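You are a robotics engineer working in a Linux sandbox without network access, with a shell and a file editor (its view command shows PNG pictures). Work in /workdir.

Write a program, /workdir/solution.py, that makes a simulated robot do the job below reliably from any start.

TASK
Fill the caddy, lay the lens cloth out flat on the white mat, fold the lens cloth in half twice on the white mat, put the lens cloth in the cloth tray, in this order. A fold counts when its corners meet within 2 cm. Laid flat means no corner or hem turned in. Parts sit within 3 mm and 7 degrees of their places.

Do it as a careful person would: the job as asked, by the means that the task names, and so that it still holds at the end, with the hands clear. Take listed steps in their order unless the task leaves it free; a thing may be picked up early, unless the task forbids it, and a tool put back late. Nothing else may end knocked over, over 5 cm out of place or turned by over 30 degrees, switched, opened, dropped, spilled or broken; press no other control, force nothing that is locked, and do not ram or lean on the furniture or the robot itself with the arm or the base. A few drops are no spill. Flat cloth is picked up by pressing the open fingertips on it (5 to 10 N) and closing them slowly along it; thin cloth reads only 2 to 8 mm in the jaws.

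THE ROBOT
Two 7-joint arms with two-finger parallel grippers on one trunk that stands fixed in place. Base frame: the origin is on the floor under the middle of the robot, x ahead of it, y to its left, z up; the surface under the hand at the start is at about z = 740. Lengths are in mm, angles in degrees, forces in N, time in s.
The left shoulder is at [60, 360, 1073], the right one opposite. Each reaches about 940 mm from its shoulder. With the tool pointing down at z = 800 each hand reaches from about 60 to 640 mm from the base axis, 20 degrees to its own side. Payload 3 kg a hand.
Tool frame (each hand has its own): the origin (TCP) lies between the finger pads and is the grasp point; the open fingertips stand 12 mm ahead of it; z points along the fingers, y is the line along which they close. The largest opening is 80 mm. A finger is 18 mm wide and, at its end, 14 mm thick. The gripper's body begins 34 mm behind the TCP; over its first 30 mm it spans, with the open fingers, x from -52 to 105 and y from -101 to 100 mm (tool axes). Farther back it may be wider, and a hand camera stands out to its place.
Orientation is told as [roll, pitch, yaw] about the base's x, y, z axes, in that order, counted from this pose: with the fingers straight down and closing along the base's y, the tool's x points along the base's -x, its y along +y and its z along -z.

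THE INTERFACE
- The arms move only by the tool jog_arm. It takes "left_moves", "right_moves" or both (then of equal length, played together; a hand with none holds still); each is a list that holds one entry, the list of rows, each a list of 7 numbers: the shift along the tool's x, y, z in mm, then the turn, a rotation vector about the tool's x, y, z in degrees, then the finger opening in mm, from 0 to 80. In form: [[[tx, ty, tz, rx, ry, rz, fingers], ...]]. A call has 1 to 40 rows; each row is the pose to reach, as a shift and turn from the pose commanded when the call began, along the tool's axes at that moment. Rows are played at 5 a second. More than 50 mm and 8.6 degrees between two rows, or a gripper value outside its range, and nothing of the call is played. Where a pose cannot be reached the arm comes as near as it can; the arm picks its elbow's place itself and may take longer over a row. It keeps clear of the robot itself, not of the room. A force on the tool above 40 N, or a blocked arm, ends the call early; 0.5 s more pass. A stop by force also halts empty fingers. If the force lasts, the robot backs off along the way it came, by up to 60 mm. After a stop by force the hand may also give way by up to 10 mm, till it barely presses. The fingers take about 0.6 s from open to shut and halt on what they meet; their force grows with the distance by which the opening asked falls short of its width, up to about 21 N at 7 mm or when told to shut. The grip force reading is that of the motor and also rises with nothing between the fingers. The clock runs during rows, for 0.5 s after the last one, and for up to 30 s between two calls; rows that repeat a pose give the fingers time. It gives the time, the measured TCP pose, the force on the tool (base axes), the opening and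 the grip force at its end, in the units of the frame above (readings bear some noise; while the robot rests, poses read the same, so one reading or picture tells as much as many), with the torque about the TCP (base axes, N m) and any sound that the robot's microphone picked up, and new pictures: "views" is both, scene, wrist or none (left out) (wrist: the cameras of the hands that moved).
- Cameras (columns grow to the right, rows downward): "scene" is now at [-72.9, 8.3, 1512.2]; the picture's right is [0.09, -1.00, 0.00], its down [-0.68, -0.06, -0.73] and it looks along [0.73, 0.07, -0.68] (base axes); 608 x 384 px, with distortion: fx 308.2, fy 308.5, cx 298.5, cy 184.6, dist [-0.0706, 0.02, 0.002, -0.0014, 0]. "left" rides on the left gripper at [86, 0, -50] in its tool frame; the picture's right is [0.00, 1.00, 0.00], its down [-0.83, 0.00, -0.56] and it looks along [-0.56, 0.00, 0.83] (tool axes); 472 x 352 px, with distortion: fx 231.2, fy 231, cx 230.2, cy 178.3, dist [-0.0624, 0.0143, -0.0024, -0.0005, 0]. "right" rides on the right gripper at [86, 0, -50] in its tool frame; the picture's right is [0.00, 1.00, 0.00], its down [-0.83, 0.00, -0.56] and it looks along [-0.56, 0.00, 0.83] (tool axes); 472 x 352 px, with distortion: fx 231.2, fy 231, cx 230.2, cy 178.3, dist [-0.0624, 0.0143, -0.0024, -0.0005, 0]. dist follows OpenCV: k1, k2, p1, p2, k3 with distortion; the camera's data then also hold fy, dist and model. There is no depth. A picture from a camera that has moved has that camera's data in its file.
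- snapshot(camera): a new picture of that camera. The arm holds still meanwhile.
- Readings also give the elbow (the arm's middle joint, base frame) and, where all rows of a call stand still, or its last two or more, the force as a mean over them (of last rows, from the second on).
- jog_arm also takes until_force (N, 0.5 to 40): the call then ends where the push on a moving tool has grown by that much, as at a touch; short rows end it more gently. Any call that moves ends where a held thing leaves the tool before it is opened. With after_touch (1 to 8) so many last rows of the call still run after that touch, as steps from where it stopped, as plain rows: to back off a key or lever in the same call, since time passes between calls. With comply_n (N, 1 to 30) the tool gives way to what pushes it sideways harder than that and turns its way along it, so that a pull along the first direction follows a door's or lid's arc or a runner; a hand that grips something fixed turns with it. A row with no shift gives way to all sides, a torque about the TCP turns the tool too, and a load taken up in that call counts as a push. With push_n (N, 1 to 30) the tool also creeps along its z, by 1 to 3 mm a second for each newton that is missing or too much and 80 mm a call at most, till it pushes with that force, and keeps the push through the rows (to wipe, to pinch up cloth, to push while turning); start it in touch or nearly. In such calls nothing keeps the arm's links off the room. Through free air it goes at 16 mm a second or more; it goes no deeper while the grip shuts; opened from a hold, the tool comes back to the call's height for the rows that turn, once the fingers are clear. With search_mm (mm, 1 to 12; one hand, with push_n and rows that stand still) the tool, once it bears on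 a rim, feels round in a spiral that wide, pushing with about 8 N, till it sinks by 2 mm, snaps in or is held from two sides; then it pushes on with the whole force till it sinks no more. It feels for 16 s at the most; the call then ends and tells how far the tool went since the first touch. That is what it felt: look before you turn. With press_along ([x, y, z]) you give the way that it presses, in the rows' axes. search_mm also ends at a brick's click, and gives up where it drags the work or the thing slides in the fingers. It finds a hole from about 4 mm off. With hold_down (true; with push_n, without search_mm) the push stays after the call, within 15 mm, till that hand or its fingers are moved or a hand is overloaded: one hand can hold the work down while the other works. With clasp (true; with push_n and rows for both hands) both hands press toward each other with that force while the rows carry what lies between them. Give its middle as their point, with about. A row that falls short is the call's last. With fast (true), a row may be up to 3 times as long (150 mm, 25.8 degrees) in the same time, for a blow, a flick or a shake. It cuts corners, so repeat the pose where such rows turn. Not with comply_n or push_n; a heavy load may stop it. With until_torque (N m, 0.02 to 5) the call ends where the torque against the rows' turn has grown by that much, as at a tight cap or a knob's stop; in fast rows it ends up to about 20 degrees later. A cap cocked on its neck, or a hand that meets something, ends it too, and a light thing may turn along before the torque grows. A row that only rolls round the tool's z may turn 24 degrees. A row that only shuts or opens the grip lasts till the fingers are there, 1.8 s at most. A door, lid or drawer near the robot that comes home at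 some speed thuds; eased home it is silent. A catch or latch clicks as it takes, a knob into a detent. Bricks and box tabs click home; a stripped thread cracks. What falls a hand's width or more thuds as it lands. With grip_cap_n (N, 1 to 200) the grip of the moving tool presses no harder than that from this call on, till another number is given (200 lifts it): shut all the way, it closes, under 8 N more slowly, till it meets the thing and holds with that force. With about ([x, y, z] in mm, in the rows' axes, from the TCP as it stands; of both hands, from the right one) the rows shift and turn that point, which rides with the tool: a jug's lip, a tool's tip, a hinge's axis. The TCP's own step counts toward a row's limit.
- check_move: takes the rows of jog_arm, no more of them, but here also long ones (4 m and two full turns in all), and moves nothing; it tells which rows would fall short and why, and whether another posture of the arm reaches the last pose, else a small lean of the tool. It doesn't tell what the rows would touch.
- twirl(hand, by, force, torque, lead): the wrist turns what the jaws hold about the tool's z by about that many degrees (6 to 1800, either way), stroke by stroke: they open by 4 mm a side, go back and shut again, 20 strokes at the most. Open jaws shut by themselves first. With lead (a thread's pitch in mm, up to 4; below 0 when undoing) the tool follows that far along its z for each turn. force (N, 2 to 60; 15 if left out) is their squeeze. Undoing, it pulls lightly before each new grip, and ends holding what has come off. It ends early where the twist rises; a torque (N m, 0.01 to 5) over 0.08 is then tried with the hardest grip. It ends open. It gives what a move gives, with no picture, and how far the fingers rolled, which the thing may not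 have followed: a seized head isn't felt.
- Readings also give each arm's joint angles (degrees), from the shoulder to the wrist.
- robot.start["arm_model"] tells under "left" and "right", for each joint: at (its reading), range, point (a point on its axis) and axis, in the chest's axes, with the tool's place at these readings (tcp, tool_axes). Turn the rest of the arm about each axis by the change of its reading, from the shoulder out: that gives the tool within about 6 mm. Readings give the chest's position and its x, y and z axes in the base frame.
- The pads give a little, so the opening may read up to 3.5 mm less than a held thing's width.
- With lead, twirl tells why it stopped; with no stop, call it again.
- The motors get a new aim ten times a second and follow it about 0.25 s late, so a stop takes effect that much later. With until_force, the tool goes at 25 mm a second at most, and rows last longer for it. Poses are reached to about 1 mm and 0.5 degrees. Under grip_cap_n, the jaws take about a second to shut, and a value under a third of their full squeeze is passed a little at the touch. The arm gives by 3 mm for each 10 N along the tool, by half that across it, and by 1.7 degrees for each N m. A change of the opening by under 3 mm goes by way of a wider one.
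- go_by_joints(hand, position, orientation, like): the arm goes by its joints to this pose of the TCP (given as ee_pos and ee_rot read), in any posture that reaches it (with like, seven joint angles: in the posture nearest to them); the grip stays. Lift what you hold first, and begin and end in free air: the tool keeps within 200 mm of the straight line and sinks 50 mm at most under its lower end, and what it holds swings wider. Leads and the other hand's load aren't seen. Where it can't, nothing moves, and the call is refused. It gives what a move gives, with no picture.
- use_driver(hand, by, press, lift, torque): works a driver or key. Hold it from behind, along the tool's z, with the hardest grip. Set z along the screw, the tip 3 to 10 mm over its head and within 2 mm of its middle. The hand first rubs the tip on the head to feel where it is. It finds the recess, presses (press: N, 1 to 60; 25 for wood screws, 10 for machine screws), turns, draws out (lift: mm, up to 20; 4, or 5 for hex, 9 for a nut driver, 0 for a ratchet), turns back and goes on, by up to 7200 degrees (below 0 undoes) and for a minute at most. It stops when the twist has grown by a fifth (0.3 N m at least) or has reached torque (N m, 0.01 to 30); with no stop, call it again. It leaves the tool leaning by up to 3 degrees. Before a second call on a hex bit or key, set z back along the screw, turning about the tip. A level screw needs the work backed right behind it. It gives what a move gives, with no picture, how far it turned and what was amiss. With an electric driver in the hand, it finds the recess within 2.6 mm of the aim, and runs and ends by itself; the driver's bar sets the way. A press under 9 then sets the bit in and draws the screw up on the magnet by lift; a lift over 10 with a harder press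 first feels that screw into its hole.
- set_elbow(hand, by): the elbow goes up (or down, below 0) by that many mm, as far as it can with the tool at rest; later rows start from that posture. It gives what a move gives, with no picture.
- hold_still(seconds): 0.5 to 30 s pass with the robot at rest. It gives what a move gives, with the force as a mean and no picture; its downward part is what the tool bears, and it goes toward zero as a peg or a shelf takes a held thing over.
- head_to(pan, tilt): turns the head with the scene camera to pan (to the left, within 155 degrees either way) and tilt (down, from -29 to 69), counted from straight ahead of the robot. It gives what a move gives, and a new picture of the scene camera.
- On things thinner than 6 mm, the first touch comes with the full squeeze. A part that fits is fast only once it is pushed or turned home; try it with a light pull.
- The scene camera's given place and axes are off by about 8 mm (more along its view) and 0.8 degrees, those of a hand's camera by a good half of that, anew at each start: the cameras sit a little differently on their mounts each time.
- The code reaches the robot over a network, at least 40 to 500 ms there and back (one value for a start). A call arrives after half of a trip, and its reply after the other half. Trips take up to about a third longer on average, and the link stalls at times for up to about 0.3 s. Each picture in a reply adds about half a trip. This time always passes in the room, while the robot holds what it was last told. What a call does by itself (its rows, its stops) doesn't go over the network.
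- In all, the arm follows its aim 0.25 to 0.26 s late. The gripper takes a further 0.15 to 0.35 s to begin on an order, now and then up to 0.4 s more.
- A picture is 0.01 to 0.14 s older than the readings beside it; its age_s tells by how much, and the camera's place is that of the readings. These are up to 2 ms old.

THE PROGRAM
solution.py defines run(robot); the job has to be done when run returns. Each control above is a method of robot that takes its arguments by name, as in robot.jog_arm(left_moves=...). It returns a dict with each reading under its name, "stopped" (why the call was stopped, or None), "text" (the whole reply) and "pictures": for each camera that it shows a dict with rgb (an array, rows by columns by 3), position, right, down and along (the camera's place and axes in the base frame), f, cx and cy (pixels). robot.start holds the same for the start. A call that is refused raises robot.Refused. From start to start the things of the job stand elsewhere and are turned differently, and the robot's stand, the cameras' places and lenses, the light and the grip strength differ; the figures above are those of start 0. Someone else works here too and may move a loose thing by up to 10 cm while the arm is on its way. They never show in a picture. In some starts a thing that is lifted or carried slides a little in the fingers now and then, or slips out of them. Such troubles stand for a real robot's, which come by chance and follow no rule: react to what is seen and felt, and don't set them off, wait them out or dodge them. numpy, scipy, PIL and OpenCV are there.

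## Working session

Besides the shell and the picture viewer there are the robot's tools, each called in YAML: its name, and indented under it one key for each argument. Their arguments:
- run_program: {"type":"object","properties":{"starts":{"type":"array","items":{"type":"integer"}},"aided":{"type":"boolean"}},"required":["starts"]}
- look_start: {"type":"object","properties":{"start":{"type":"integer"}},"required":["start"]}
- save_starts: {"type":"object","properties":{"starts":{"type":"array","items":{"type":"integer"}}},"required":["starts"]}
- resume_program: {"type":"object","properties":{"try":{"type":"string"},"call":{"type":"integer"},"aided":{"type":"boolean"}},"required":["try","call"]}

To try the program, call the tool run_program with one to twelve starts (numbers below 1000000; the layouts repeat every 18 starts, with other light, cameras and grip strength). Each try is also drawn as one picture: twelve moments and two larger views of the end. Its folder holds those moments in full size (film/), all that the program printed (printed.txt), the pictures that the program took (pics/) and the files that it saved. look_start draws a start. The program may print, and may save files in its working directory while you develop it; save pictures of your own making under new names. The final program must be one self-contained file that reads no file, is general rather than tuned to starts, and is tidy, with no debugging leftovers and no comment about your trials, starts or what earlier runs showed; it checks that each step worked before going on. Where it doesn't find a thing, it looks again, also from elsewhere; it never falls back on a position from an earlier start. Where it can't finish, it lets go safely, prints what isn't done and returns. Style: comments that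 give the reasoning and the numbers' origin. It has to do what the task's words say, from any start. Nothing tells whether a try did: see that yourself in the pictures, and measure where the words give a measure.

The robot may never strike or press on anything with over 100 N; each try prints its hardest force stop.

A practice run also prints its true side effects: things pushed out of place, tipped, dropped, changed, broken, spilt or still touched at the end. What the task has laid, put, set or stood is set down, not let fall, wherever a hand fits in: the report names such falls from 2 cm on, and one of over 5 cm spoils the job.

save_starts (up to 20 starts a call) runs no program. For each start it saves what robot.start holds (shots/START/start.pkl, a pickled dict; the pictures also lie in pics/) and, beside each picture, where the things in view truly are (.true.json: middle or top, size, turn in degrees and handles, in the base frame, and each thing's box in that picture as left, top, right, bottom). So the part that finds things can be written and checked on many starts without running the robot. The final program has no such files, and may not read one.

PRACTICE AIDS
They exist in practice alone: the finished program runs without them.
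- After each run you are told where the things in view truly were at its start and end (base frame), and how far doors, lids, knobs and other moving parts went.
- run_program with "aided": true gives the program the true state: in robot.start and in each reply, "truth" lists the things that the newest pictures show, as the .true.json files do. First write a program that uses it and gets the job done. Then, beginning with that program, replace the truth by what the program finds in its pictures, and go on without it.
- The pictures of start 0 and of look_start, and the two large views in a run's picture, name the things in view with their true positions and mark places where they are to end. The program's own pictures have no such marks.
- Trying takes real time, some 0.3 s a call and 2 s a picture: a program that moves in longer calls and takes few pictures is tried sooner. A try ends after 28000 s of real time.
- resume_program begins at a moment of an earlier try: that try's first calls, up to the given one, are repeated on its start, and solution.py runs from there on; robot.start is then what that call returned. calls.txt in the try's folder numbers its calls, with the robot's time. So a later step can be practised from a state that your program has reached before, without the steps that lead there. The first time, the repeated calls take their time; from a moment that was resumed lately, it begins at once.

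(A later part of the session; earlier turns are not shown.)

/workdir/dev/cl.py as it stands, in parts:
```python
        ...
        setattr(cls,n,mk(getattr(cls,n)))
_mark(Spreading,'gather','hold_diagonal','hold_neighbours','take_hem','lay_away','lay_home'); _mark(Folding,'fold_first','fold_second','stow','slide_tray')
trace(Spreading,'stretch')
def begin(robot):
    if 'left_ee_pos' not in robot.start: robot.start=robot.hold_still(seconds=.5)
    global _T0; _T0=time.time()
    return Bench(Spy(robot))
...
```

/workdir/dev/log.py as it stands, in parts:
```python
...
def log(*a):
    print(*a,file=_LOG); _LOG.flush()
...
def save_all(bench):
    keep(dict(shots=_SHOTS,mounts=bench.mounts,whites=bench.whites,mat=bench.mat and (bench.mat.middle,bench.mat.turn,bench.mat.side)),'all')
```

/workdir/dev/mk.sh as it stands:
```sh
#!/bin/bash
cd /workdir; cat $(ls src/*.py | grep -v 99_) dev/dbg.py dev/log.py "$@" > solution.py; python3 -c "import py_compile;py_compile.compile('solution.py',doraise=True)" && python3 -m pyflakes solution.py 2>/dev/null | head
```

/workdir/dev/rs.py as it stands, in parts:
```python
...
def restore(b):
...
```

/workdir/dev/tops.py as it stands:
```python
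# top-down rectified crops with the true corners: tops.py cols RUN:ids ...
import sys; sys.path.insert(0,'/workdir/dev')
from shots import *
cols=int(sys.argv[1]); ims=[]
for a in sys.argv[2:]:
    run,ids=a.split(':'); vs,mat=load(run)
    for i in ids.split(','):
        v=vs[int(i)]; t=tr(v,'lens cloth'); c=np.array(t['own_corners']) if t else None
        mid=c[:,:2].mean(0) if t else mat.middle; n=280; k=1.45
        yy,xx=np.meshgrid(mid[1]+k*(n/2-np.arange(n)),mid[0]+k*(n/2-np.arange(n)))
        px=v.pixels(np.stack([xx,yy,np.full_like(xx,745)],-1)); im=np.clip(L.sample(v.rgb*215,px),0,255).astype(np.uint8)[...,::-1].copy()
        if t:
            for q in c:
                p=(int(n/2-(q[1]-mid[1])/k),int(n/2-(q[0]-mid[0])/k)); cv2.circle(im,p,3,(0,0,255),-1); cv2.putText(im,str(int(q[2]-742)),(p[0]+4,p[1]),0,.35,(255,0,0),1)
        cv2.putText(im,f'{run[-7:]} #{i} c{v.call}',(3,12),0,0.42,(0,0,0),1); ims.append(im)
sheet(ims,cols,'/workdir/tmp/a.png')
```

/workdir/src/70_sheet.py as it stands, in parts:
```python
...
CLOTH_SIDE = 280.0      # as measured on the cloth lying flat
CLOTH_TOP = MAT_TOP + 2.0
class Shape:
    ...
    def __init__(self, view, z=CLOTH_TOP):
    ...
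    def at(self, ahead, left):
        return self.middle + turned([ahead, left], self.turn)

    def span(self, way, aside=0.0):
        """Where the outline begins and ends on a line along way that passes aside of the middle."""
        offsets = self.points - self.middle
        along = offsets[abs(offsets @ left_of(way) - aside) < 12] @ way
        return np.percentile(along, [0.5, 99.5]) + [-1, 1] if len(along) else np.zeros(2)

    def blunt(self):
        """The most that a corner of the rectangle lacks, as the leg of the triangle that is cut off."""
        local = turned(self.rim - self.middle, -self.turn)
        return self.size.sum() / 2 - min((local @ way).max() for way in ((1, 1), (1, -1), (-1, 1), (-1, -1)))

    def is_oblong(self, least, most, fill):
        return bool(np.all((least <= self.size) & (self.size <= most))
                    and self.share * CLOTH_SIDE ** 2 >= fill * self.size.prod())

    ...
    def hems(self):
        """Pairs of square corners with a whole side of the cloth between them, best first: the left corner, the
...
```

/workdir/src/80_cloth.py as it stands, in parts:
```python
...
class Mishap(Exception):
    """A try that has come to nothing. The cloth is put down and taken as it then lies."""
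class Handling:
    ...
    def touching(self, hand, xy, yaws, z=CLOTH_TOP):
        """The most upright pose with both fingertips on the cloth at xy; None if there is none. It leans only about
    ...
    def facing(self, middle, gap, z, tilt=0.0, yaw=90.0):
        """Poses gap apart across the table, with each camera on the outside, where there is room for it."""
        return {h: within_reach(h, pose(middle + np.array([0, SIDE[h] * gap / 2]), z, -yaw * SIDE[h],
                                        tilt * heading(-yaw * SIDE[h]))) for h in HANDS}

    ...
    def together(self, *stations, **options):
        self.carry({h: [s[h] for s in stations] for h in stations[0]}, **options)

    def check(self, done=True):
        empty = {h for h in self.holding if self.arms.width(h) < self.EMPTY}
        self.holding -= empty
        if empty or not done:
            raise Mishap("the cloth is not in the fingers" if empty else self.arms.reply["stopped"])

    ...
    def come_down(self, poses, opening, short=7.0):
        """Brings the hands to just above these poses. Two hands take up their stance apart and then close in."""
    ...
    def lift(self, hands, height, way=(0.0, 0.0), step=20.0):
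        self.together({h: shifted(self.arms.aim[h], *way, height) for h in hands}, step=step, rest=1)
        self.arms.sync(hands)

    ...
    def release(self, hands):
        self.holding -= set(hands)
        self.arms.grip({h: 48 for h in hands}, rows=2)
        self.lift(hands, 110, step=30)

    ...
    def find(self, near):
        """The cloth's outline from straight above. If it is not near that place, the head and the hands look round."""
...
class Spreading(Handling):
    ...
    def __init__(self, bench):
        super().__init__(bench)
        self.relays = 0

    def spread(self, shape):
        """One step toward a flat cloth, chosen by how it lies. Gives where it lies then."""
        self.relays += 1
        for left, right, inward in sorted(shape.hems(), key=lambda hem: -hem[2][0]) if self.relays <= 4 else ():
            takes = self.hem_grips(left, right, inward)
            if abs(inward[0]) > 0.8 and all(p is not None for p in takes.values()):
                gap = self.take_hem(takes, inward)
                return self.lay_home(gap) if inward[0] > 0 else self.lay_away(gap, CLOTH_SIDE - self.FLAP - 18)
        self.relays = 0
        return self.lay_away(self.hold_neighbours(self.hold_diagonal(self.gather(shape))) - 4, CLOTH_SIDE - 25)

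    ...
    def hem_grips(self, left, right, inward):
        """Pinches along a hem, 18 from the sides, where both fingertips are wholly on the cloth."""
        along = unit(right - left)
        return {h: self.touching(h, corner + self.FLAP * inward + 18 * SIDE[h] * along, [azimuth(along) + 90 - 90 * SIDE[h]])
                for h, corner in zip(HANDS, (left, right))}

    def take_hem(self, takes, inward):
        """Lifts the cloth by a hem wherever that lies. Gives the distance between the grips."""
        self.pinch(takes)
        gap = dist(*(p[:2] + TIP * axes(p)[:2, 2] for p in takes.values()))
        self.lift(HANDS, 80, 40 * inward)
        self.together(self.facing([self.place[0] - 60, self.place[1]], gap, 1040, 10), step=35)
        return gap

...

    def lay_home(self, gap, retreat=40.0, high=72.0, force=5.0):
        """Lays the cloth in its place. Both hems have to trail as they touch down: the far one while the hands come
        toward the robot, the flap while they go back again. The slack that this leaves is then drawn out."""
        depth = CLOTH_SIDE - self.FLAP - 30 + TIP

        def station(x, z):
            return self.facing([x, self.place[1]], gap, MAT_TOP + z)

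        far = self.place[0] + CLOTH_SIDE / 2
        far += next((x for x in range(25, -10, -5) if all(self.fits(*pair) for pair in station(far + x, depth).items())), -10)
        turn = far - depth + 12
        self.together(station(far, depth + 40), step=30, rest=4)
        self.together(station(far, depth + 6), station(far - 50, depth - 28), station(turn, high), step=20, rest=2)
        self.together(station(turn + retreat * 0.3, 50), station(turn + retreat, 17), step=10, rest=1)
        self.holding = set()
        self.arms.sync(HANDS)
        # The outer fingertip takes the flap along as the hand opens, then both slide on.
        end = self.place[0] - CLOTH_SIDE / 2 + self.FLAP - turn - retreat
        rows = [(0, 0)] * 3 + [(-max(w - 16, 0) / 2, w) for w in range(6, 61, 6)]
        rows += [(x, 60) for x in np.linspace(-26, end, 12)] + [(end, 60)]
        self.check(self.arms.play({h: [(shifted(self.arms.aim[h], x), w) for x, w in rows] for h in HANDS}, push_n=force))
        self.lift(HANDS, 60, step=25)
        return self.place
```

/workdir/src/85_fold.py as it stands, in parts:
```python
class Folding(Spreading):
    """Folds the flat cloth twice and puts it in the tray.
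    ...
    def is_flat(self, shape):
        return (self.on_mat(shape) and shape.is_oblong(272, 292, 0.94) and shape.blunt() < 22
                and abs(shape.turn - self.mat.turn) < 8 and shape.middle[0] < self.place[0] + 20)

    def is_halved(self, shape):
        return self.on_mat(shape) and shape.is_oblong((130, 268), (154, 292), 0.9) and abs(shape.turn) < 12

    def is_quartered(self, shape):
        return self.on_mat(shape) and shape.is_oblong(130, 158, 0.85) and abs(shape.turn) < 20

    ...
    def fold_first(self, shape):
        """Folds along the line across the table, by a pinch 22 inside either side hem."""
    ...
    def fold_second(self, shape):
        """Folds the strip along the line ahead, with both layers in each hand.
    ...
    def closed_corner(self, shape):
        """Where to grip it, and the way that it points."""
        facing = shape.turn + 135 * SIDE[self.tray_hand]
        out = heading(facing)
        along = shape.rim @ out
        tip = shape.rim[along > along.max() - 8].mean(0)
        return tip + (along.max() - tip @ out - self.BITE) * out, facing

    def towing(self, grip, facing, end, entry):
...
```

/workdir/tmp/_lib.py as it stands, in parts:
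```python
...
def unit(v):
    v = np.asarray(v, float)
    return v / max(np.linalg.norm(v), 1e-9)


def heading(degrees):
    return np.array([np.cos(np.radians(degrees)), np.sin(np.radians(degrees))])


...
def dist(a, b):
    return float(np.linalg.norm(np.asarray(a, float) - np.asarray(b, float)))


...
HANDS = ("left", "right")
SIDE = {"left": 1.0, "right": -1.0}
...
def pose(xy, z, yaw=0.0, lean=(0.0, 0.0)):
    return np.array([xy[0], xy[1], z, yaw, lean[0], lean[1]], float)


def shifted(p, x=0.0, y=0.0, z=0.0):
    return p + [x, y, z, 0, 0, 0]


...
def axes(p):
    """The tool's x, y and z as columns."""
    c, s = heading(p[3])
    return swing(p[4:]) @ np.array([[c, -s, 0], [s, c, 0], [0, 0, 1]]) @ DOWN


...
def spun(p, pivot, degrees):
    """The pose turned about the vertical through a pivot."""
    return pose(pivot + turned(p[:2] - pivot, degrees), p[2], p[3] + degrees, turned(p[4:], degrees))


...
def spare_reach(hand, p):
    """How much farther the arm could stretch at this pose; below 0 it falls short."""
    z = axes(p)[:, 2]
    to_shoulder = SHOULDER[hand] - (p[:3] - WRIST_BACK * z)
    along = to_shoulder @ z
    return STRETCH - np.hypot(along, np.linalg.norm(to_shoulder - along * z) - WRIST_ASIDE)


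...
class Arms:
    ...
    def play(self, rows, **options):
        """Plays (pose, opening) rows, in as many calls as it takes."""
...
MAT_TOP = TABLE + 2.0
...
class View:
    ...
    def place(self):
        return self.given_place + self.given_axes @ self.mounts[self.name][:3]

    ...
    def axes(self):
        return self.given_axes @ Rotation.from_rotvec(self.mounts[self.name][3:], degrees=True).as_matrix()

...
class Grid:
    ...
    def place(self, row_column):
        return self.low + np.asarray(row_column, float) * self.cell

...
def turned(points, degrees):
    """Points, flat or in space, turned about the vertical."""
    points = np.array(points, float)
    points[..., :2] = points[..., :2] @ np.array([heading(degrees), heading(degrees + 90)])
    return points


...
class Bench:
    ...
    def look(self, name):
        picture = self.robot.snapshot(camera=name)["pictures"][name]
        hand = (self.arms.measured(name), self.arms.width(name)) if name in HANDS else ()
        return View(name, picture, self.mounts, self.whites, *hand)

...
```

View /workdir/tmp/a.png

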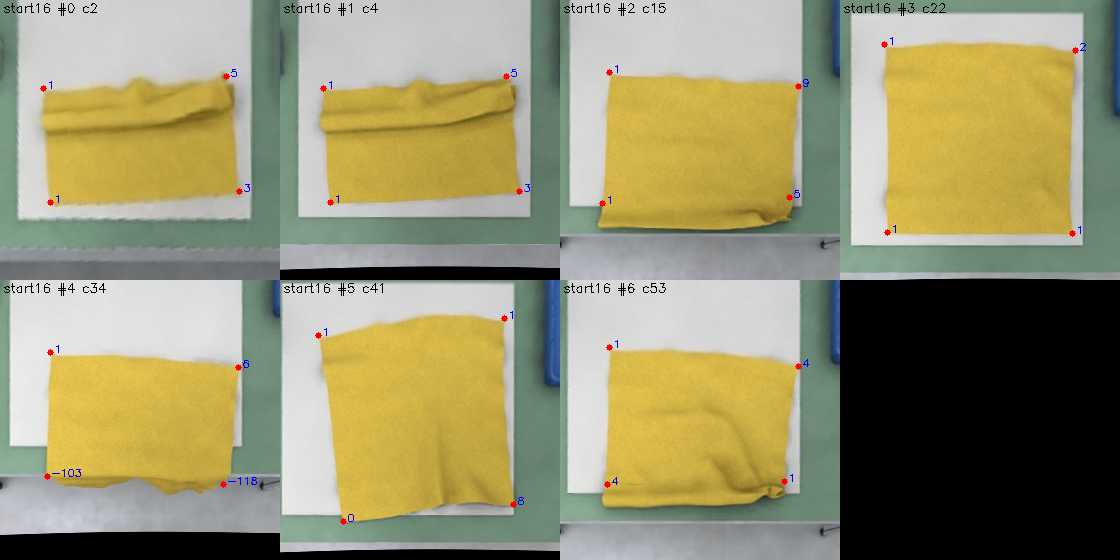

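```bash
cd /workdir; mkdir -p old/src_0015; cp src/*.py old/src_0015/; python3 - <<'E'
import re
p='src/80_cloth.py'; s=open(p).read()
i=s.index("    def lay_home(")
s=s[:i]+'''    def lay_home(self, gap):
        """Lays the cloth down toward the robot, where the flap gets rolled under, and then draws it back to its
        place by the far hem. That unrolls the flap, for which it takes twice the flap's length."""
        depth, end = CLOTH_SIDE - self.FLAP - 18, self.place[0] - CLOTH_SIDE / 2 - 35
        stations = ((depth + 30, depth + 40), (depth + 30, depth + 8), (depth - 30, depth - 25), (25, 50), (0, 24))
        self.together(*[self.facing([end + x, self.place[1]], gap, MAT_TOP + z) for x, z in stations], step=30, rest=1)
        self.release(HANDS)
        shape = self.find(self.place - [80, 0])
        if not shape.is_oblong((180, 255), 300, 0.8) or abs(shape.turn) > 20:
            return shape.middle
        self.slide(shape.at(shape.span(heading(shape.turn))[1] - 22, 0), self.place + [CLOTH_SIDE / 2 - 34, 0], 76,
                   [self.mat.turn], shape.turn - self.mat.turn)
        return self.place

    def iron(self, shape, end):
        """Draws the two corners of the far or the near end outward, which takes the rucks out of the hems."""
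        for side in SIDE.values():
            out = unit(turned([end, side], shape.turn))
            start = shape.corner(out) - 36 * out
            goal = self.place + turned(np.array([end, side]) * CLOTH_SIDE / 2, self.mat.turn) - 30 * out
            goal += max(0, 14 - (goal - start) @ out) * out
            self.slide(start, goal, 0, [0, -45, 45, -90, 90])
        return self.place

    def slide(self, start, end, opening, yaws, turn=0.0):
        """Presses the fingertips on the cloth and draws it along; turn is how far they are turned at the start."""
        far = max(start, end, key=lambda xy: xy[0])
        hand = max(HANDS, key=lambda h: spare_reach(h, pose(far, CLOTH_TOP)))
        p = self.touching(hand, far, yaws)
        if p is None:
            raise Mishap("the cloth is out of reach")
        first, last = spun(shifted(p, *(start - far)), start, turn), shifted(p, *(end - far))
        self.come_down({hand: first}, opening, short=5)
        shares = [0] * 5 + list(np.linspace(0, 1, int(dist(start, end) / 9) + 3)[1:]) + [1]
        self.check(self.arms.play({hand: [(self.arms.aim[hand] + share * (last - first), opening) for share in shares]},
                                  push_n=6, press_along=(-axes(first)[2]).tolist()))
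        self.lift([hand], 60, step=25)
'''
s=s.replace('''        self.relays += 1
        for left''','''        if shape.is_oblong(245, 305, 0.88) and self.irons < 3 and dist(shape.middle, self.place) < 45:
            self.irons += 1
            return self.iron(shape, 1 if self.irons % 2 else -1)
        self.relays, self.irons = self.relays + 1, 0
        for left''')
s=s.replace("        super().__init__(bench)\n        self.relays = 0\n","        super().__init__(bench)\n        self.relays = self.irons = 0\n")
open(p,'w').write(s)
p='src/70_sheet.py'; s=open(p).read()
s=s.replace('''    def blunt(self):''','''    def corner(self, out):
        """The outline's tip in this direction."""
        along = self.rim @ out
        tip = self.rim[along > along.max() - 8].mean(0)
        return tip + (along.max() - tip @ out) * out

    def blunt(self):''')
open(p,'w').write(s)
p='src/85_fold.py'; s=open(p).read()
s=s.replace('''        out = heading(facing)
        along = shape.rim @ out
        tip = shape.rim[along > along.max() - 8].mean(0)
        return tip + (along.max() - tip @ out - self.BITE) * out, facing
''','''        return shape.corner(heading(facing)) - self.BITE * heading(facing), facing
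''')
open(p,'w').write(s)
p='dev/cl.py'; s=open(p).read()
s=s.replace("'lay_away','lay_home')","'lay_away','lay_home','iron')")
open(p,'w').write(s)
E
cat > dev/a2.py <<'E'
def run(robot):
    b=begin(robot); A=b.arms; restore(b)
    try:
        f=Folding(b); s=f.find(np.array([700,80.]))
        for k in range(2):
            hem=max(s.hems(),key=lambda h:h[2][0]); s=f.find(f.lay_home(f.take_hem(f.hem_grips(*hem),hem[2])))
            for end in (1,-1,1)[:3-2*k]: s=f.find(f.iron(s,end)); log(' flat',f.is_flat(s))
        s=f.find(f.fold_first(s)); log(f.is_halved(s)); s=f.find(f.fold_second(s)); log(f.is_quartered(s))
    except (Trouble,Mishap) as e: print('TROUBLE',e); b.look('left'); b.look('right')
    finally: save_all(b); print(round(time.time()-_T0))
E
dev/mk.sh dev/cl.py dev/rs.py dev/a2.py
```

```text
(no output)
```

resume_program:
  try: "074_start16"
  call: 183
  aided: true

```text
start 16: the program ran to its end; ended at 476 s after 30 calls; force stops 0; side effects: none; picture: runs/077_start16/film.png
truly, at the start (base frame, mm): air blower middle [692.0, 411.0, 794.0], turned -64.0 degrees; fluid bottle middle [668.0, 549.0, 782.0], turned -121.0 degrees; swab tube middle [655.0, 301.0, 780.0], turned 85.0 degrees; dust brush middle [741.0, 160.0, 775.0], turned 176.0 degrees; tissue pack middle [695.0, 341.0, 770.0], turned -177.0 degrees; lens cloth middle [609.0, -225.0, 757.0], its own corners [[692.0, -250.0, 741.0], [596.0, -316.0, 752.0], [563.0, -292.0, 741.0], [581.0, -95.0, 764.0]], 33% lying open; white mat top [740.0, 100.0, 742.0], turned -90.0 degrees; clean tray top [851.0, -208.0, 744.0], turned -90.0 degrees; caddy middle [810.0, 415.0, 752.0], turned -90.0 degrees
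truly, at the end (base frame, mm): air blower middle [810.0, 508.0, 802.0], turned -64.0 degrees; swab tube middle [809.0, 406.0, 788.0], turned 85.0 degrees; dust brush middle [810.0, 363.0, 781.0], turned 175.0 degrees; tissue pack middle [809.0, 321.0, 778.0], turned 180.0 degrees; lens cloth middle [715.0, 87.0, 743.0], its own corners [[573.0, -45.0, 743.0], [842.0, -55.0, 745.0], [860.0, 220.0, 743.0], [585.0, 227.0, 743.0]], 100% lying open; white mat top [740.0, 100.0, 742.0], turned -90.0 degrees; clean tray top [851.0, -208.0, 744.0], turned -90.0 degrees; caddy middle [809.0, 415.0, 752.0], turned -90.0 degrees; leaflet middle [1092.0, 103.0, 873.0], turned -94.0 degrees; cloth tray middle [851.0, -208.0, 750.0], turned -90.0 degrees
TROUBLE the cloth is out of reach
138
```

```bash
cd /workdir; grep -v "pinch\| > " runs/077_start16/log.txt | cut -c1-200; python3 dev/tops.py 5 077_start16:2,3,4,5,6,7,8,9,10,11
```

```text
[413s c4] SEE shot 1 a0.584 at [681, 92] t4 [176, 287] blunt 22 hems 2  TRUE [[605, -53], [772, -33], [755, 231], [589, 222]] sides [275, 168, 264, 166] max 321 top 779 open 0.62
[425s c8] !! jog_arm stopped: stopped in row 12 (right hand): the held thing left the tool; the commanded pose is now the measured one
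[450s c16] SEE shot 2 a0.783 at [644, 88] t1 [233, 282] blunt 15 hems 2  TRUE [[565, -52], [756, -50], [757, 224], [557, 222]] sides [274, 191, 274, 200] max 337 top 758 open 0.81
[465s c23] SEE shot 3 a0.949 at [707, 81] t0 [280, 276] blunt 12 hems 4  TRUE [[567, -51], [840, -58], [844, 218], [570, 215]] sides [266, 273, 276, 274] max 386 top 752 open 1.0
  MISHAP c28 in iron: the cloth is out of reach [0.0, 79.6]Traceback (most recent call last):
  File "/workdir/dev/tops.py", line 8, in <module>
    v=vs[int(i)]; t=tr(v,'lens cloth'); c=np.array(t['own_corners']) if t else None
      ~~^^^^^^^^
IndexError: list index out of range
```

View /workdir/tmp/a.png

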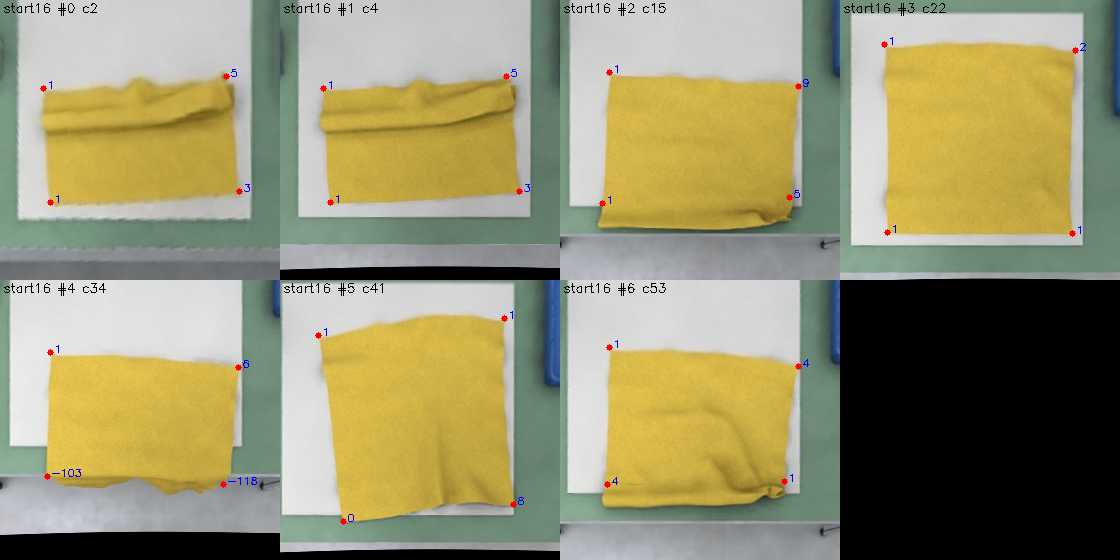

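```bash
cd /workdir; cut -c1-220 runs/070_start2/log.txt | head -90; cat dev/cadlog.py | head -30
```

```text
  confirm shot 6 0 False (0.44, 0.55)
  confirm shot 6 1 False (0.61, 0.61)
  confirm shot 6 2 False (0.41, 0.39)
  confirm shot 6 3 False (0.54, 0.53)
  confirm shot 6 4 False (0.79, 0.50)
  caddy [809.9, 415.4] 0.00 0.18 [False, False, False, False, False]
  seek air blower [0, 1, 2, 3, 4, 5] 2.36 [714.5, 406.9, 794.0] [0.0, 0.0, 1.0] true ([714.0, 406.0, 794.0], 0)
  seek fluid bottle [0, 1, 2, 3, 4, 5] 2.17 [716.4, 522.7, 782.0] [0.0, 0.0, 1.0] true ([716.0, 522.0, 782.0], 0)
  seek swab tube [0, 1, 2, 3, 4, 5] 2.30 [567.6, 359.2, 780.0] [0.0, 0.0, 1.0] true ([568.0, 359.0, 780.0], 0)
  seek dust brush [0, 1, 2, 3, 4, 5] 1.75 [699.4, 295.2, 773.0] [0.0, 0.0, 1.0] true ([699.0, 295.0, 773.0], 0)
  seek tissue pack [0, 1, 2, 3, 4, 5] 2.32 [688.9, 217.2, 772.0] [0.0, 0.0, 1.0] true ([689.0, 217.0, 772.0], 0)
[23s c12] plan(0) -> ([714.5, 406.9, 828.0, 0.0, 0.0, 0.0], 28)
[29s c14] refit(air blower, left) -> 1.95
[29s c14] refit(fluid bottle, left) -> 2.11
[29s c14] refit(dust brush, left) -> 2.05
[29s c14] plan(0) -> ([714.1, 406.6, 828.0, 0.0, 0.0, 0.0], 28)
[35s c17] refit(air blower, left, 6) -> 1.91
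[37s c18] approach(air blower, <function Filling.transfer.<locals>.<lambda> at 0x7f0e84acbc) -> True
  grip shot 9 air blower est [-0.1, 0.2, 33.4] true ([0.2, 0.4, 33.4], 0) w 9.6
[37s c19] route(air blower, [714.1, 406.6, 828.0, 0.0, 0.0, 0.0], [809.9, 507.4, 836.0, 0.0, 0.0, 0.0]) -> ([714.1, 406.6, 869.6, 0.0, 0.0, 0.0], [809.9, 507.4, 869.6, 0.0, 0.0, 0.0], [809.9, 507.4, 869.6, 0.0, 0.0, 0.0]
  update shot 10 air blower moved (0.39, 1.02) est [-0.1, 0.2, 33.4] true ([0.3, -0.3, 33.7], 0) w 9.6
  insert 0 True ((0.19, [809.7, 415.6], [-0.0, -1.0], 0.00))
  confirm shot 11 0 True (1.85, 0.86)
[52s c26] plan(1) -> ([716.4, 523.0, 794.0, 30.0, 17.3, 10.0], 50)
[55s c28] refit(fluid bottle, left) -> 2.20
[55s c28] plan(1) -> ([715.9, 523.0, 794.0, 45.0, 14.1, 14.1], 50)
[58s c30] refit(fluid bottle, left) -> 2.16
[58s c30] plan(1) -> ([716.0, 522.7, 794.0, 45.0, 14.1, 14.1], 50)
[64s c33] refit(fluid bottle, left, 6) -> 1.56
[66s c34] approach(fluid bottle, <function Filling.transfer.<locals>.<lambda> at 0x7f0e84acbc) -> True
  grip shot 15 fluid bottle est [2.9, 0.1, 11.6] true ([4.0, -0.0, 11.2], 1) w 30.5
[66s c35] route(fluid bottle, [716.0, 522.7, 794.0, 45.0, 14.1, 14.1], [809.6, 453.6, 802.0, 90.0, 0.0, 20.0]) -> ([716.0, 522.7, 835.6, 45.0, 14.1, 14.1], [739.6, 453.6, 835.6, 68.0, 6.9, 17.1], [809.6, 453.6, 835.6, 90
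[70s c36] !! jog_arm stopped: stopped in row 12 (left hand): the held thing left the tool; the commanded pose is now the measured one
   MOVED shot 16 fluid bottle [716. 523. 782.] -> [737. 459. 782.] tilt 0
  leaning 1.29 [800.3, 442.2, 786.6] [-28.7, -18.1, 45.8] true ([737.0, 459.0, 782.0], 0)
[82s c42] search(1) -> None
[82s c42] plan(1) -> ([794.3, 438.4, 796.2, -176.6, 10.5, 19.3], 50)
[93s c45] plan(1) -> ([794.3, 438.4, 796.2, -176.6, 10.5, 19.3], 50)
[104s c50] approach(fluid bottle, <function Filling.transfer.<locals>.<lambda> at 0x7f0e7f83fe) -> False
  leaning 1.32 [801.3, 441.9, 785.4] [-28.6, -21.8, 44.2] true ([737.0, 459.0, 782.0], 0)
[114s c54] search(1) -> None
[114s c54] plan(1) -> ([795.3, 437.3, 794.7, -63.5, 36.3, 14.2], 50)
[121s c56] plan(1) -> ([795.3, 437.3, 794.7, -63.5, 36.3, 14.2], 50)
[132s c61] approach(fluid bottle, <function Filling.transfer.<locals>.<lambda> at 0x7f0e7f83fe) -> False
  leaning 1.13 [797.1, 437.3, 798.6] [-18.6, -29.1, 45.3] true ([737.0, 459.0, 782.0], 0)
  seek fluid bottle [24] 2.31 [737.5, 459.4, 782.0] [0.0, 0.0, 1.0] true ([737.0, 459.0, 782.0], 0)
  seek fluid bottle [25, 26] 2.21 [737.8, 459.2, 782.0] [0.0, 0.0, 1.0] true ([737.0, 459.0, 782.0], 0)
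[152s c71] search(1) -> None
[152s c71] plan(1) -> ([737.8, 459.2, 794.0, 75.0, 5.2, 19.3], 50)
[158s c73] refit(fluid bottle, left) -> 2.03
[158s c73] plan(1) -> ([736.8, 459.2, 794.0, 75.0, 5.2, 19.3], 50)
[163s c76] refit(fluid bottle, left, 6) -> 1.39
[165s c77] approach(fluid bottle, <function Filling.transfer.<locals>.<lambda> at 0x7f0e6f1d1b) -> True
  grip shot 29 fluid bottle est [4.3, -0.1, 11.1] true ([3.5, -0.3, 11.4], 1) w 30.6
[165s c78] route(fluid bottle, [736.8, 459.2, 794.0, 75.0, 5.2, 19.3], [809.6, 453.6, 802.0, 90.0, 0.0, 20.0]) -> ([736.8, 459.2, 835.6, 75.0, 5.2, 19.3], [809.6, 453.6, 835.6, 90.0, 0.0, 20.0], [809.6, 453.6, 835.6, 90.
[168s c79] !! jog_arm stopped: stopped in row 7 (left hand): the held thing left the tool; the commanded pose is now the measured one
  leaning 1.14 [795.2, 445.7, 798.5] [-25.6, -6.3, 50.6] true ([777.0, 482.0, 765.0], 77)
  seek fluid bottle [32] 2.34 [782.1, 483.3, 756.0] [1.0, -0.1, 0.0] true ([777.0, 482.0, 765.0], 77)
  seek fluid bottle [33, 34] 1.55 [781.0, 477.8, 756.0] [1.0, -0.2, 0.0] true ([777.0, 482.0, 765.0], 77)
[193s c91] search(1) -> None
[204s c94] refit(fluid bottle, left) -> 0.00
  seek fluid bottle [35] 1.29 [777.0, 480.9, 756.0] [1.0, -0.2, 0.0] true ([777.0, 482.0, 765.0], 77)
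[204s c94] refit(swab tube, left) -> 2.58
[208s c95] !! jog_arm stopped: stopped in row 5 (left hand): the force on the tool passed its limit at 46 N (the readings are from after the stop); the commanded pose is now the measured one
[212s c98] approach(fluid bottle, <function Filling.stand_up.<locals>.plan at 0x7f0e84acbc40>) -> False
[212s c98] stand_up(fluid bottle) -> None
   MOVED shot 36 air blower [810. 507. 802.] -> [818. 505. 804.] tilt 8
  leaning 1.10 [796.2, 446.0, 798.6] [-24.4, -5.6, 51.2] true ([779.0, 481.0, 765.0], 77)
  seek fluid bottle [38] 2.23 [783.9, 480.8, 756.0] [1.0, -0.1, 0.0] true ([779.0, 481.0, 765.0], 77)
  seek fluid bottle [39, 40] 1.56 [783.1, 476.1, 756.0] [1.0, -0.2, 0.0] true ([779.0, 481.0, 765.0], 77)
[234s c108] search(1) -> None
[245s c111] refit(fluid bottle, left) -> 0.94
  seek fluid bottle [41] 1.24 [768.5, 480.0, 756.0] [1.0, -0.2, 0.0] true ([779.0, 481.0, 765.0], 77)
[245s c111] refit(dust brush, left) -> 2.25
[245s c111] approach(fluid bottle, <function Filling.stand_up.<locals>.plan at 0x7f0e6eea6700>) -> False
[245s c111] stand_up(fluid bottle) -> None
  leaning 1.19 [800.1, 439.8, 785.4] [-26.8, -22.8, 44.8] true ([779.0, 481.0, 765.0], 77)
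  seek fluid bottle [44] 2.27 [784.4, 481.8, 756.0] [1.0, -0.1, 0.0] true ([779.0, 481.0, 765.0], 77)
  seek fluid bottle [45, 46] 1.59 [783.3, 476.4, 756.0] [1.0, -0.2, 0.0] true ([779.0, 481.0, 765.0], 77)
[269s c121] search(1) -> None
[279s c124] refit(fluid bottle, left) -> 1.01
  seek fluid bottle [47] 1.29 [779.0, 479.0, 756.0] [1.0, -0.1, 0.0] true ([779.0, 481.0, 765.0], 77)
[287s c128] approach(fluid bottle, <function Filling.stand_up.<locals>.plan at 0x7f0e6ef4f2e0>) -> False
[287s c128] stand_up(fluid bottle) -> None
  leaning 1.07 [799.9, 449.5, 791.0] [-24.8, -4.3, 51.1] true ([779.0, 481.0, 765.0], 77)
  seek fluid bottle [50] 2.22 [784.2, 480.9, 756.0] [1.0, -0.1, 0.0] true ([779.0, 481.0, 765.0], 77)
  seek fluid bottle [51, 52] 1.59 [784.0, 476.4, 756.0] [1.0, -0.2, 0.0] true ([779.0, 481.0, 765.0], 77)
[309s c138] search(1) -> None
[319s c141] refit(fluid bottle, left) -> 0.98
  seek fluid bottle [53] 1.22 [773.7, 479.9, 756.0] [1.0, -0.1, 0.0] true ([779.0, 481.0, 765.0], 77)

trace(Filling,'plan','route','search','stand_up','approach','refit','free_spot')
_sk=Filling.seek
def _sk2(self,part,views,*a,**k):
    r=_sk(self,part,views,*a,**k); t=next((t for t in (truth_of({'truth':v.truth},part.name) for v in views) if t),None)
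    log('  seek',part.name,[v.shot for v in views],fmt(r),r and fmt(part.place+part.axes[:,2]*part.height/2),r and fmt(part.axes[:,2]),'true',t and (t['centre'],t['tilt'])); return r
Filling.seek=_sk2
_fc=Filling.find_caddy
def _fc2(self,*a):
    _fc(self,*a); log('  caddy',fmt(self.caddy.middle),fmt(self.caddy.turn),fmt(self.found),[self.seated(i) for i in range(5)])
Filling.find_caddy=_fc2
_LAST={}
_lk=Bench.look
def _lk2(self,name):
    v=_lk(self,name)
    for t in v.truth or []:
        c=np.array(t.get('centre',t.get('top')),float); o=_LAST.get(t['name'])
        near=v.tool is not None and dist(c[:2],v.tool[:2])<30
        if o is not None and dist(o,c)>2.5 and not near: log(f'   MOVED shot {v.shot}',t['name'],o,'->',c,'tilt',t.get('tilt'))
        _LAST[t['name']]=c
    return v
Bench.look=_lk2
def true_in_tool(view,part):
    t=truth_of({'truth':view.truth},part.name)
    return t and ((np.array(t['centre'])-view.tool[:3])@axes(view.tool),t['tilt'])
_gi=Grip.__init__
def _gi2(self,part,view):
    _gi(self,part,view); self.t0=true_in_tool(view,part)
    log(f'  grip shot {view.shot}',part.name,'est',fmt(self.place+self.axes[:,2]*part.height/2),'true',fmt(self.t0),'w',view.opening)
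Grip.__init__=_gi2
```

```bash
cd /workdir; sed -n 1,260p src/60_caddy.py
```

```text
# ----------------------------------------------------------------------------------- filling the caddy

class Grip:
    """Where a held part is in the hand, in the tool's axes."""

    def __init__(self, part, view):
        tool_axes = axes(view.tool)
        self.part, self.place, self.axes = part, (part.place - view.tool[:3]) @ tool_axes, tool_axes.T @ part.axes
        self.place[1] = 0       # the jaws have centred it
        self.first = (self.place, self.axes, *self.fit(view))

    def placed(self, tool):
        return tool[:3] + axes(tool) @ self.place, axes(tool) @ self.axes

    def plumb(self, near, foot):
        """The pose close to near that stands the part upright with its foot at this place."""
        up = self.placed(near)[1][:, 2]
        upright = swing(unit(up[:2]) * np.degrees(np.arccos(min(up[2], 1)))) @ axes(near)
        return pose_of(foot - upright @ self.place, upright, near[3])

    def fit(self, view):
        """Between flat pads the part can only slide and swing in their plane."""
        tool, tool_axes = view.tool[:3], axes(view.tool)
        ways = np.array([[0, 0, 1, 0, 0, 0], [0, 0, 0, *tool_axes[:, 1]], [*heading(view.tool[3]), 0, 0, 0, 0]])
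        _, place, part_axes = nudged([view], self.part, *self.placed(view.tool), ways,
                                     spread((15, 1.5), (20, 2), (6, 1.5)), whole_match, tool)
        for size in (2.0, 0.6):
            _, place, part_axes = nudged([view], self.part, place, part_axes, ways, spread(*[(size, size / 4)] * 3),
                                         edge_match, tool)
        return (place - tool) @ tool_axes, tool_axes.T @ part_axes

    def update(self, view):
        """Follows a slip. A single fit is soft along the camera's view, so only its change since the grip counts,
        and only where that moves the outline plainly."""
        place, part_axes, fit_place, fit_axes = self.first
        new_place, new_axes = self.fit(view)
        tool, tool_axes = view.tool[:3], axes(view.tool)
        fits = [(tool + tool_axes @ p, tool_axes @ a) for p, a in ((fit_place, fit_axes), (new_place, new_axes))]
        before, after = (view.pixels(self.part.points @ a.T + p) for p, a in fits)
        old, new = (float(whole_match(view, *outline(view, self.part, *fit)[1:])) for fit in fits)
        self.moved = (float(np.linalg.norm(after - before, axis=1).mean()), float(new / old))
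        # Another background alone betters the fit by up to 0.4; after a true slip the new fit is twice as good.
        if self.moved[0] > 6 and new > 1.6 * old:
            turn = new_axes @ fit_axes.T
            self.place, self.axes = new_place + turn @ (place - fit_place), turn @ part_axes


class Filling:
    """Stands the parts in their sockets, one by one."""

    CLEAR = TABLE + 128     # over the tallest thing, the blower in its socket, with 14 to spare
    SURE = 1.1              # right fits match 1.3 to 2.4, fits to the bare table under 0.8
    NEAR = 0.9              # from as near as the grip, a lean of a few degrees costs that much of the match

    def __init__(self, bench):
        self.bench, self.arms = bench, bench.arms
        self.parts, self.hand = make_parts(), "left"
        self.caddy = self.home = None       # home is where the caddy stood at first
        self.caddy_lost = False
        self.width = 0.0                    # of the part, across the planned grip

    def run(self):
        self.find_caddy(self.bench.first_views)
        for index, part in enumerate(self.parts):
            if not self.seated(index):
                self.seek(part, self.bench.first_views, fallen=False)
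        for _ in range(3):
            for index, part in enumerate(self.parts):
                for _ in range(16):
                    if self.seated(index):
                        break
                    if part.place is None:
                        self.search(index)
                    elif part.lying:
                        self.stand_up(part)
                    else:
                        self.transfer(index)
                if not self.seated(index):
                    raise Trouble(f"the {part.name} is not in the caddy")
            self.find_caddy([], self.caddy)
            if all(self.seated(i) for i in range(len(self.parts))):
                self.bench.obstacles = self.obstacles(None)
                return
        raise Trouble("the caddy is not filled")

    # ---- looking

    def above(self, p):
        """The pose raised till fingertips and palm pass over everything on the table."""
        return shifted(p, z=self.CLEAR - min(p[2] - TIP, palm_height(p)))

    def travel(self, goal, opening):
        here = self.arms.aim[self.hand]
        self.arms.go(self.hand, at_height(here, max(here[2], self.above(here)[2])), (goal, opening), rest=3)

    def look_at(self, xy, yaw=0.0, z=905.0):
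        """A picture with xy in its middle, where the camera's axis meets things 25 tall."""
        back = 0.675 * (z + 50 - TABLE - 25) - 86
        self.travel(within_reach(self.hand, pose(xy - back * heading(yaw), z, yaw)), 80)
        return self.bench.look(self.hand)

    def sweep(self):
        """Pictures of the table round the caddy and the mat, for when a thing is not where it was."""
        aside = SIDE[self.hand] * np.array([0, 1.0])
        middle = self.bench.mat.middle + [-60, 0]
        for offset, yaw in ((300, 0), (100, -40), (500, 30), (300, -90), (-150, -30)):
            yield self.look_at(middle + offset * aside, yaw * SIDE[self.hand], 1000)

    def find_caddy(self, views, near=None):
        """Measures the caddy from above and sees which parts stand in it."""
        views = list(views)
        for extra in itertools.chain([None], self.sweep()):
            views += [extra] if extra else []
            rough = find_caddy(views, self.bench.mat) if views else near
            if rough is None:
                continue
            view = self.look_at(rough.middle, z=925)
            inside = [self.seated(i) for i in range(len(self.parts))]
            hiding = [s for i, p in enumerate(self.parts) if inside[i]
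                      for s in p.solids(lifted(rough.socket(i), Caddy.FLOOR), turned(np.eye(3), rough.turn).T)]
            caddy = self.measure_caddy(view, rough, 6 if rough is near else 18, hiding)
            if caddy is None:
                continue
            self.caddy, self.home = caddy, caddy.middle if self.home is None or rough is not near else self.home
            for index, part in enumerate(self.parts):
                if self.confirm(index, view):
                    part.place, part.axes = self.seat(index)
                elif inside[index]:
                    part.place = None
            return
        raise Trouble("the caddy was not found")

    def measure_caddy(self, view, rough, span, hiding):
        """The rims stand out by 0.11 to 0.19 where the fit is right, and by under 0.07 elsewhere. Parts in the
        caddy hide and shade them, but then these show that it has stayed. None if it is not there."""
        caddy, contrast = fit_caddy(view, rough, span, hiding)
        self.found = contrast
        if contrast > 0.085:
            return caddy
        stayed = any(self.seated(i) and self.confirm(i, view) for i in range(len(self.parts)))
        return self.caddy if stayed else None

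    def ground(self, xy):
        return Caddy.RIM if self.caddy.covers(xy) else self.bench.ground(xy)

    def seek(self, part, views, fallen=True):
        """Looks for the part in these pictures, and notes where it is. Gives the match, or 0."""
        best = (self.SURE, None, None)
        for lying in (False, True)[:1 + fallen]:
            for spot in mark_spots(views, part, lying, self.bench.tray)[:4]:
                seeing = [v for v in views if v.tool is not None
                          and sample(v.mask("clear"), v.pixels(lifted([spot], TABLE + 30)))[0] > 0.5]
                seeing = sorted(seeing, key=lambda v: dist(v.place[:2], spot))[:2]
                for view, ground in itertools.product(seeing, {self.ground(spot), self.bench.ground(spot)}):
                    match, place, part_axes = fit_part(view, part, spot, ground, lying, span=18)
                    # Standing and lying can look alike from one side, but not from two.
                    if fallen and match > best[0]:
                        match = np.mean([match_at(v, part, place, part_axes) for v in seeing])
                    if match > best[0] and not self.taken(part, place + part_axes[:, 2] * part.mark_height):
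                        best = (match, place, part_axes)
        if best[1] is None:
            return 0.0
        _, part.place, part.axes = best
        return best[0]

    def taken(self, part, place):
        """Whether a find is only another part that is known to stand there."""
        return any(p is not part and p.place is not None and dist(p.place[:2], place[:2]) < 24 for p in self.parts)

    def search(self, index):
        """Looks at the part's socket, under the hand and round the table, and makes sure of a find from two sides."""
        part, here = self.parts[index], self.arms.aim[self.hand][:2]
        match, part.place, part.axes = fit_leaning(self.two_views(self.caddy.socket(index)), part, *self.seat(index))
        if match > 1.25 and not self.taken(part, part.place + part.axes[:, 2] * part.mark_height):
            if part.lean < 4 and part.place[2] < Caddy.FLOOR + 3:
                part.place, part.axes = self.seat(index)
            return
        for view in itertools.chain((self.look_at(here, z=980) for _ in range(1)), self.sweep()):
            if self.seek(part, [view]) and self.seek(part, self.two_views(part.place + part.axes[:, 2] * part.height / 2)) > 1.25:
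                return
        part.place = None
        raise Trouble(f"the {part.name} was not found")

    def two_views(self, point):
        return [self.look_at(point[:2], azimuth(outward(self.hand, point)) + turn, 920) for turn in (-50, 40)]

    def refit(self, part, view, span=12.0):
        """Fits the part anew near where it was, and gives the match."""
        mark = (part.place + part.mark_height * part.axes[:, 2])[:2]
        match, place, part_axes = fit_part(view, part, mark, self.ground(mark), part.lying, span)
        if match > self.SURE:
            part.place, part.axes = place, part_axes
        return match

    def review(self, view):
        """Brings the places of all loose parts up to date: one that has moved must not get in the hand's way.
        Gives those that the picture should show and does not."""
        loose = [p for i, p in enumerate(self.parts) if p.place is not None and not self.seated(i)
                 and (p.upright or p.lying)]
        shown = [p for p in loose if sample(view.mask("clear"), view.pixels(p.skin()[::5])).mean() > 0.8]
        return [p for p in shown if not self.still_there(p, view) and self.seek(p, [view], p.lying) < 1.25]

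    def still_there(self, part, view):
        """A weak match, as of a white cap against the mat, will do if it has the part where it was."""
        before, match = part.place, self.refit(part, view)
        return match > (self.SURE if dist(part.place, before) < 5 else 1.25)

    def seated(self, index):
        part = self.parts[index]
        return (part.place is not None and part.upright and self.caddy is not None and dist(part.place[:2], self.caddy.socket(index)) < 3
                and abs(part.place[2] - Caddy.FLOOR) < 3)

    def confirm(self, index, view):
        """Tells whether the picture shows the part down in its socket, rather than on the rim or not at all."""
        part, (socket, upright) = self.parts[index], self.seat(index)
        down, up = (nudged([view], part, socket + [0, 0, z], upright, np.eye(6)[:3], spread((1, 1), (1, 1), (2, 1)),
                           whole_match, socket) for z in (0, Caddy.RIM - Caddy.FLOOR))
        self.verdict = (down[0], up[0])
        # A part in its socket matches 1.3 to 1.9, an empty socket under 0.75.
        return down[0] > max(up[0], 0.95)

    # ---- planning

    def obstacles(self, part):
        return np.concatenate([self.caddy.skin()] + [p.skin() for p in self.parts
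                                                     if p is not part and p.place is not None])

    def worth(self, p, opening, obstacles):
        """How good a gripping pose is: room round the hand first, then reach. Below 0 it will not do."""
        near = obstacles[np.linalg.norm(obstacles[:, :2] - p[:2], axis=1) < 190]
        gaps = [hand_gap(shifted(p, z=z), opening, near) for z in (0, 15, 30, 50)] if len(near) else []
        gap, reach = min(gaps + [palm_height(p) - MAT_TOP]), spare_reach(self.hand, p)
        gap = min(gap, WORK_AREA[1][0] - palm_corners(p)[:, 0].max())
        if gap < 2 or reach < 6 or yaw_room(self.hand, p) < 0:
            return min(gap - 2, reach - 6, yaw_room(self.hand, p)) - 50
        return min(gap, 12) + min(reach, 30) / 4

    def plan(self, index):
        """Gives the pose and the opening for taking the part, and notes the pose for setting it down.

        The hand may lean about the line along which it closes, by the same angle in both; the part stays upright.
        """
        part, obstacles = self.parts[index], self.obstacles(self.parts[index])

        def best(foot, askew, yaws, lean, opening, near_yaw):
            poses = [tipped(pose(foot, foot[2] + part.grip, yaw, lean * heading(yaw)), foot, unit(part.axes[:2, 2]), askew)
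                     for yaw in yaws]
            return max(((self.worth(p, opening, obstacles) - 0.01 * abs(p[3] - near_yaw), p) for p in poses),
                       key=lambda c: c[0])

        any_yaw, both_ends = np.arange(-225, 226, 15), np.array([-360, -180, 0, 180])
        plans = []
        for (across, width), lean in itertools.product(zip((0, 90), part.widths), (0, 10, 20, 30, -10, -20)):
            put_yaws, take_yaws = (any_yaw if part.is_round else turn + across + both_ends
                                   for turn in (self.caddy.turn, azimuth(part.axes[:, 0])))
            put_worth, put = best(self.seat(index)[0], 0, put_yaws, lean, width + 10, 0)
            for room in (18, 10):
                take_worth, take = best(part.place, part.lean, take_yaws, lean, width + room, put[3])
                # A plain, wide-open grip on the broad faces is worth a few mm of room.
```

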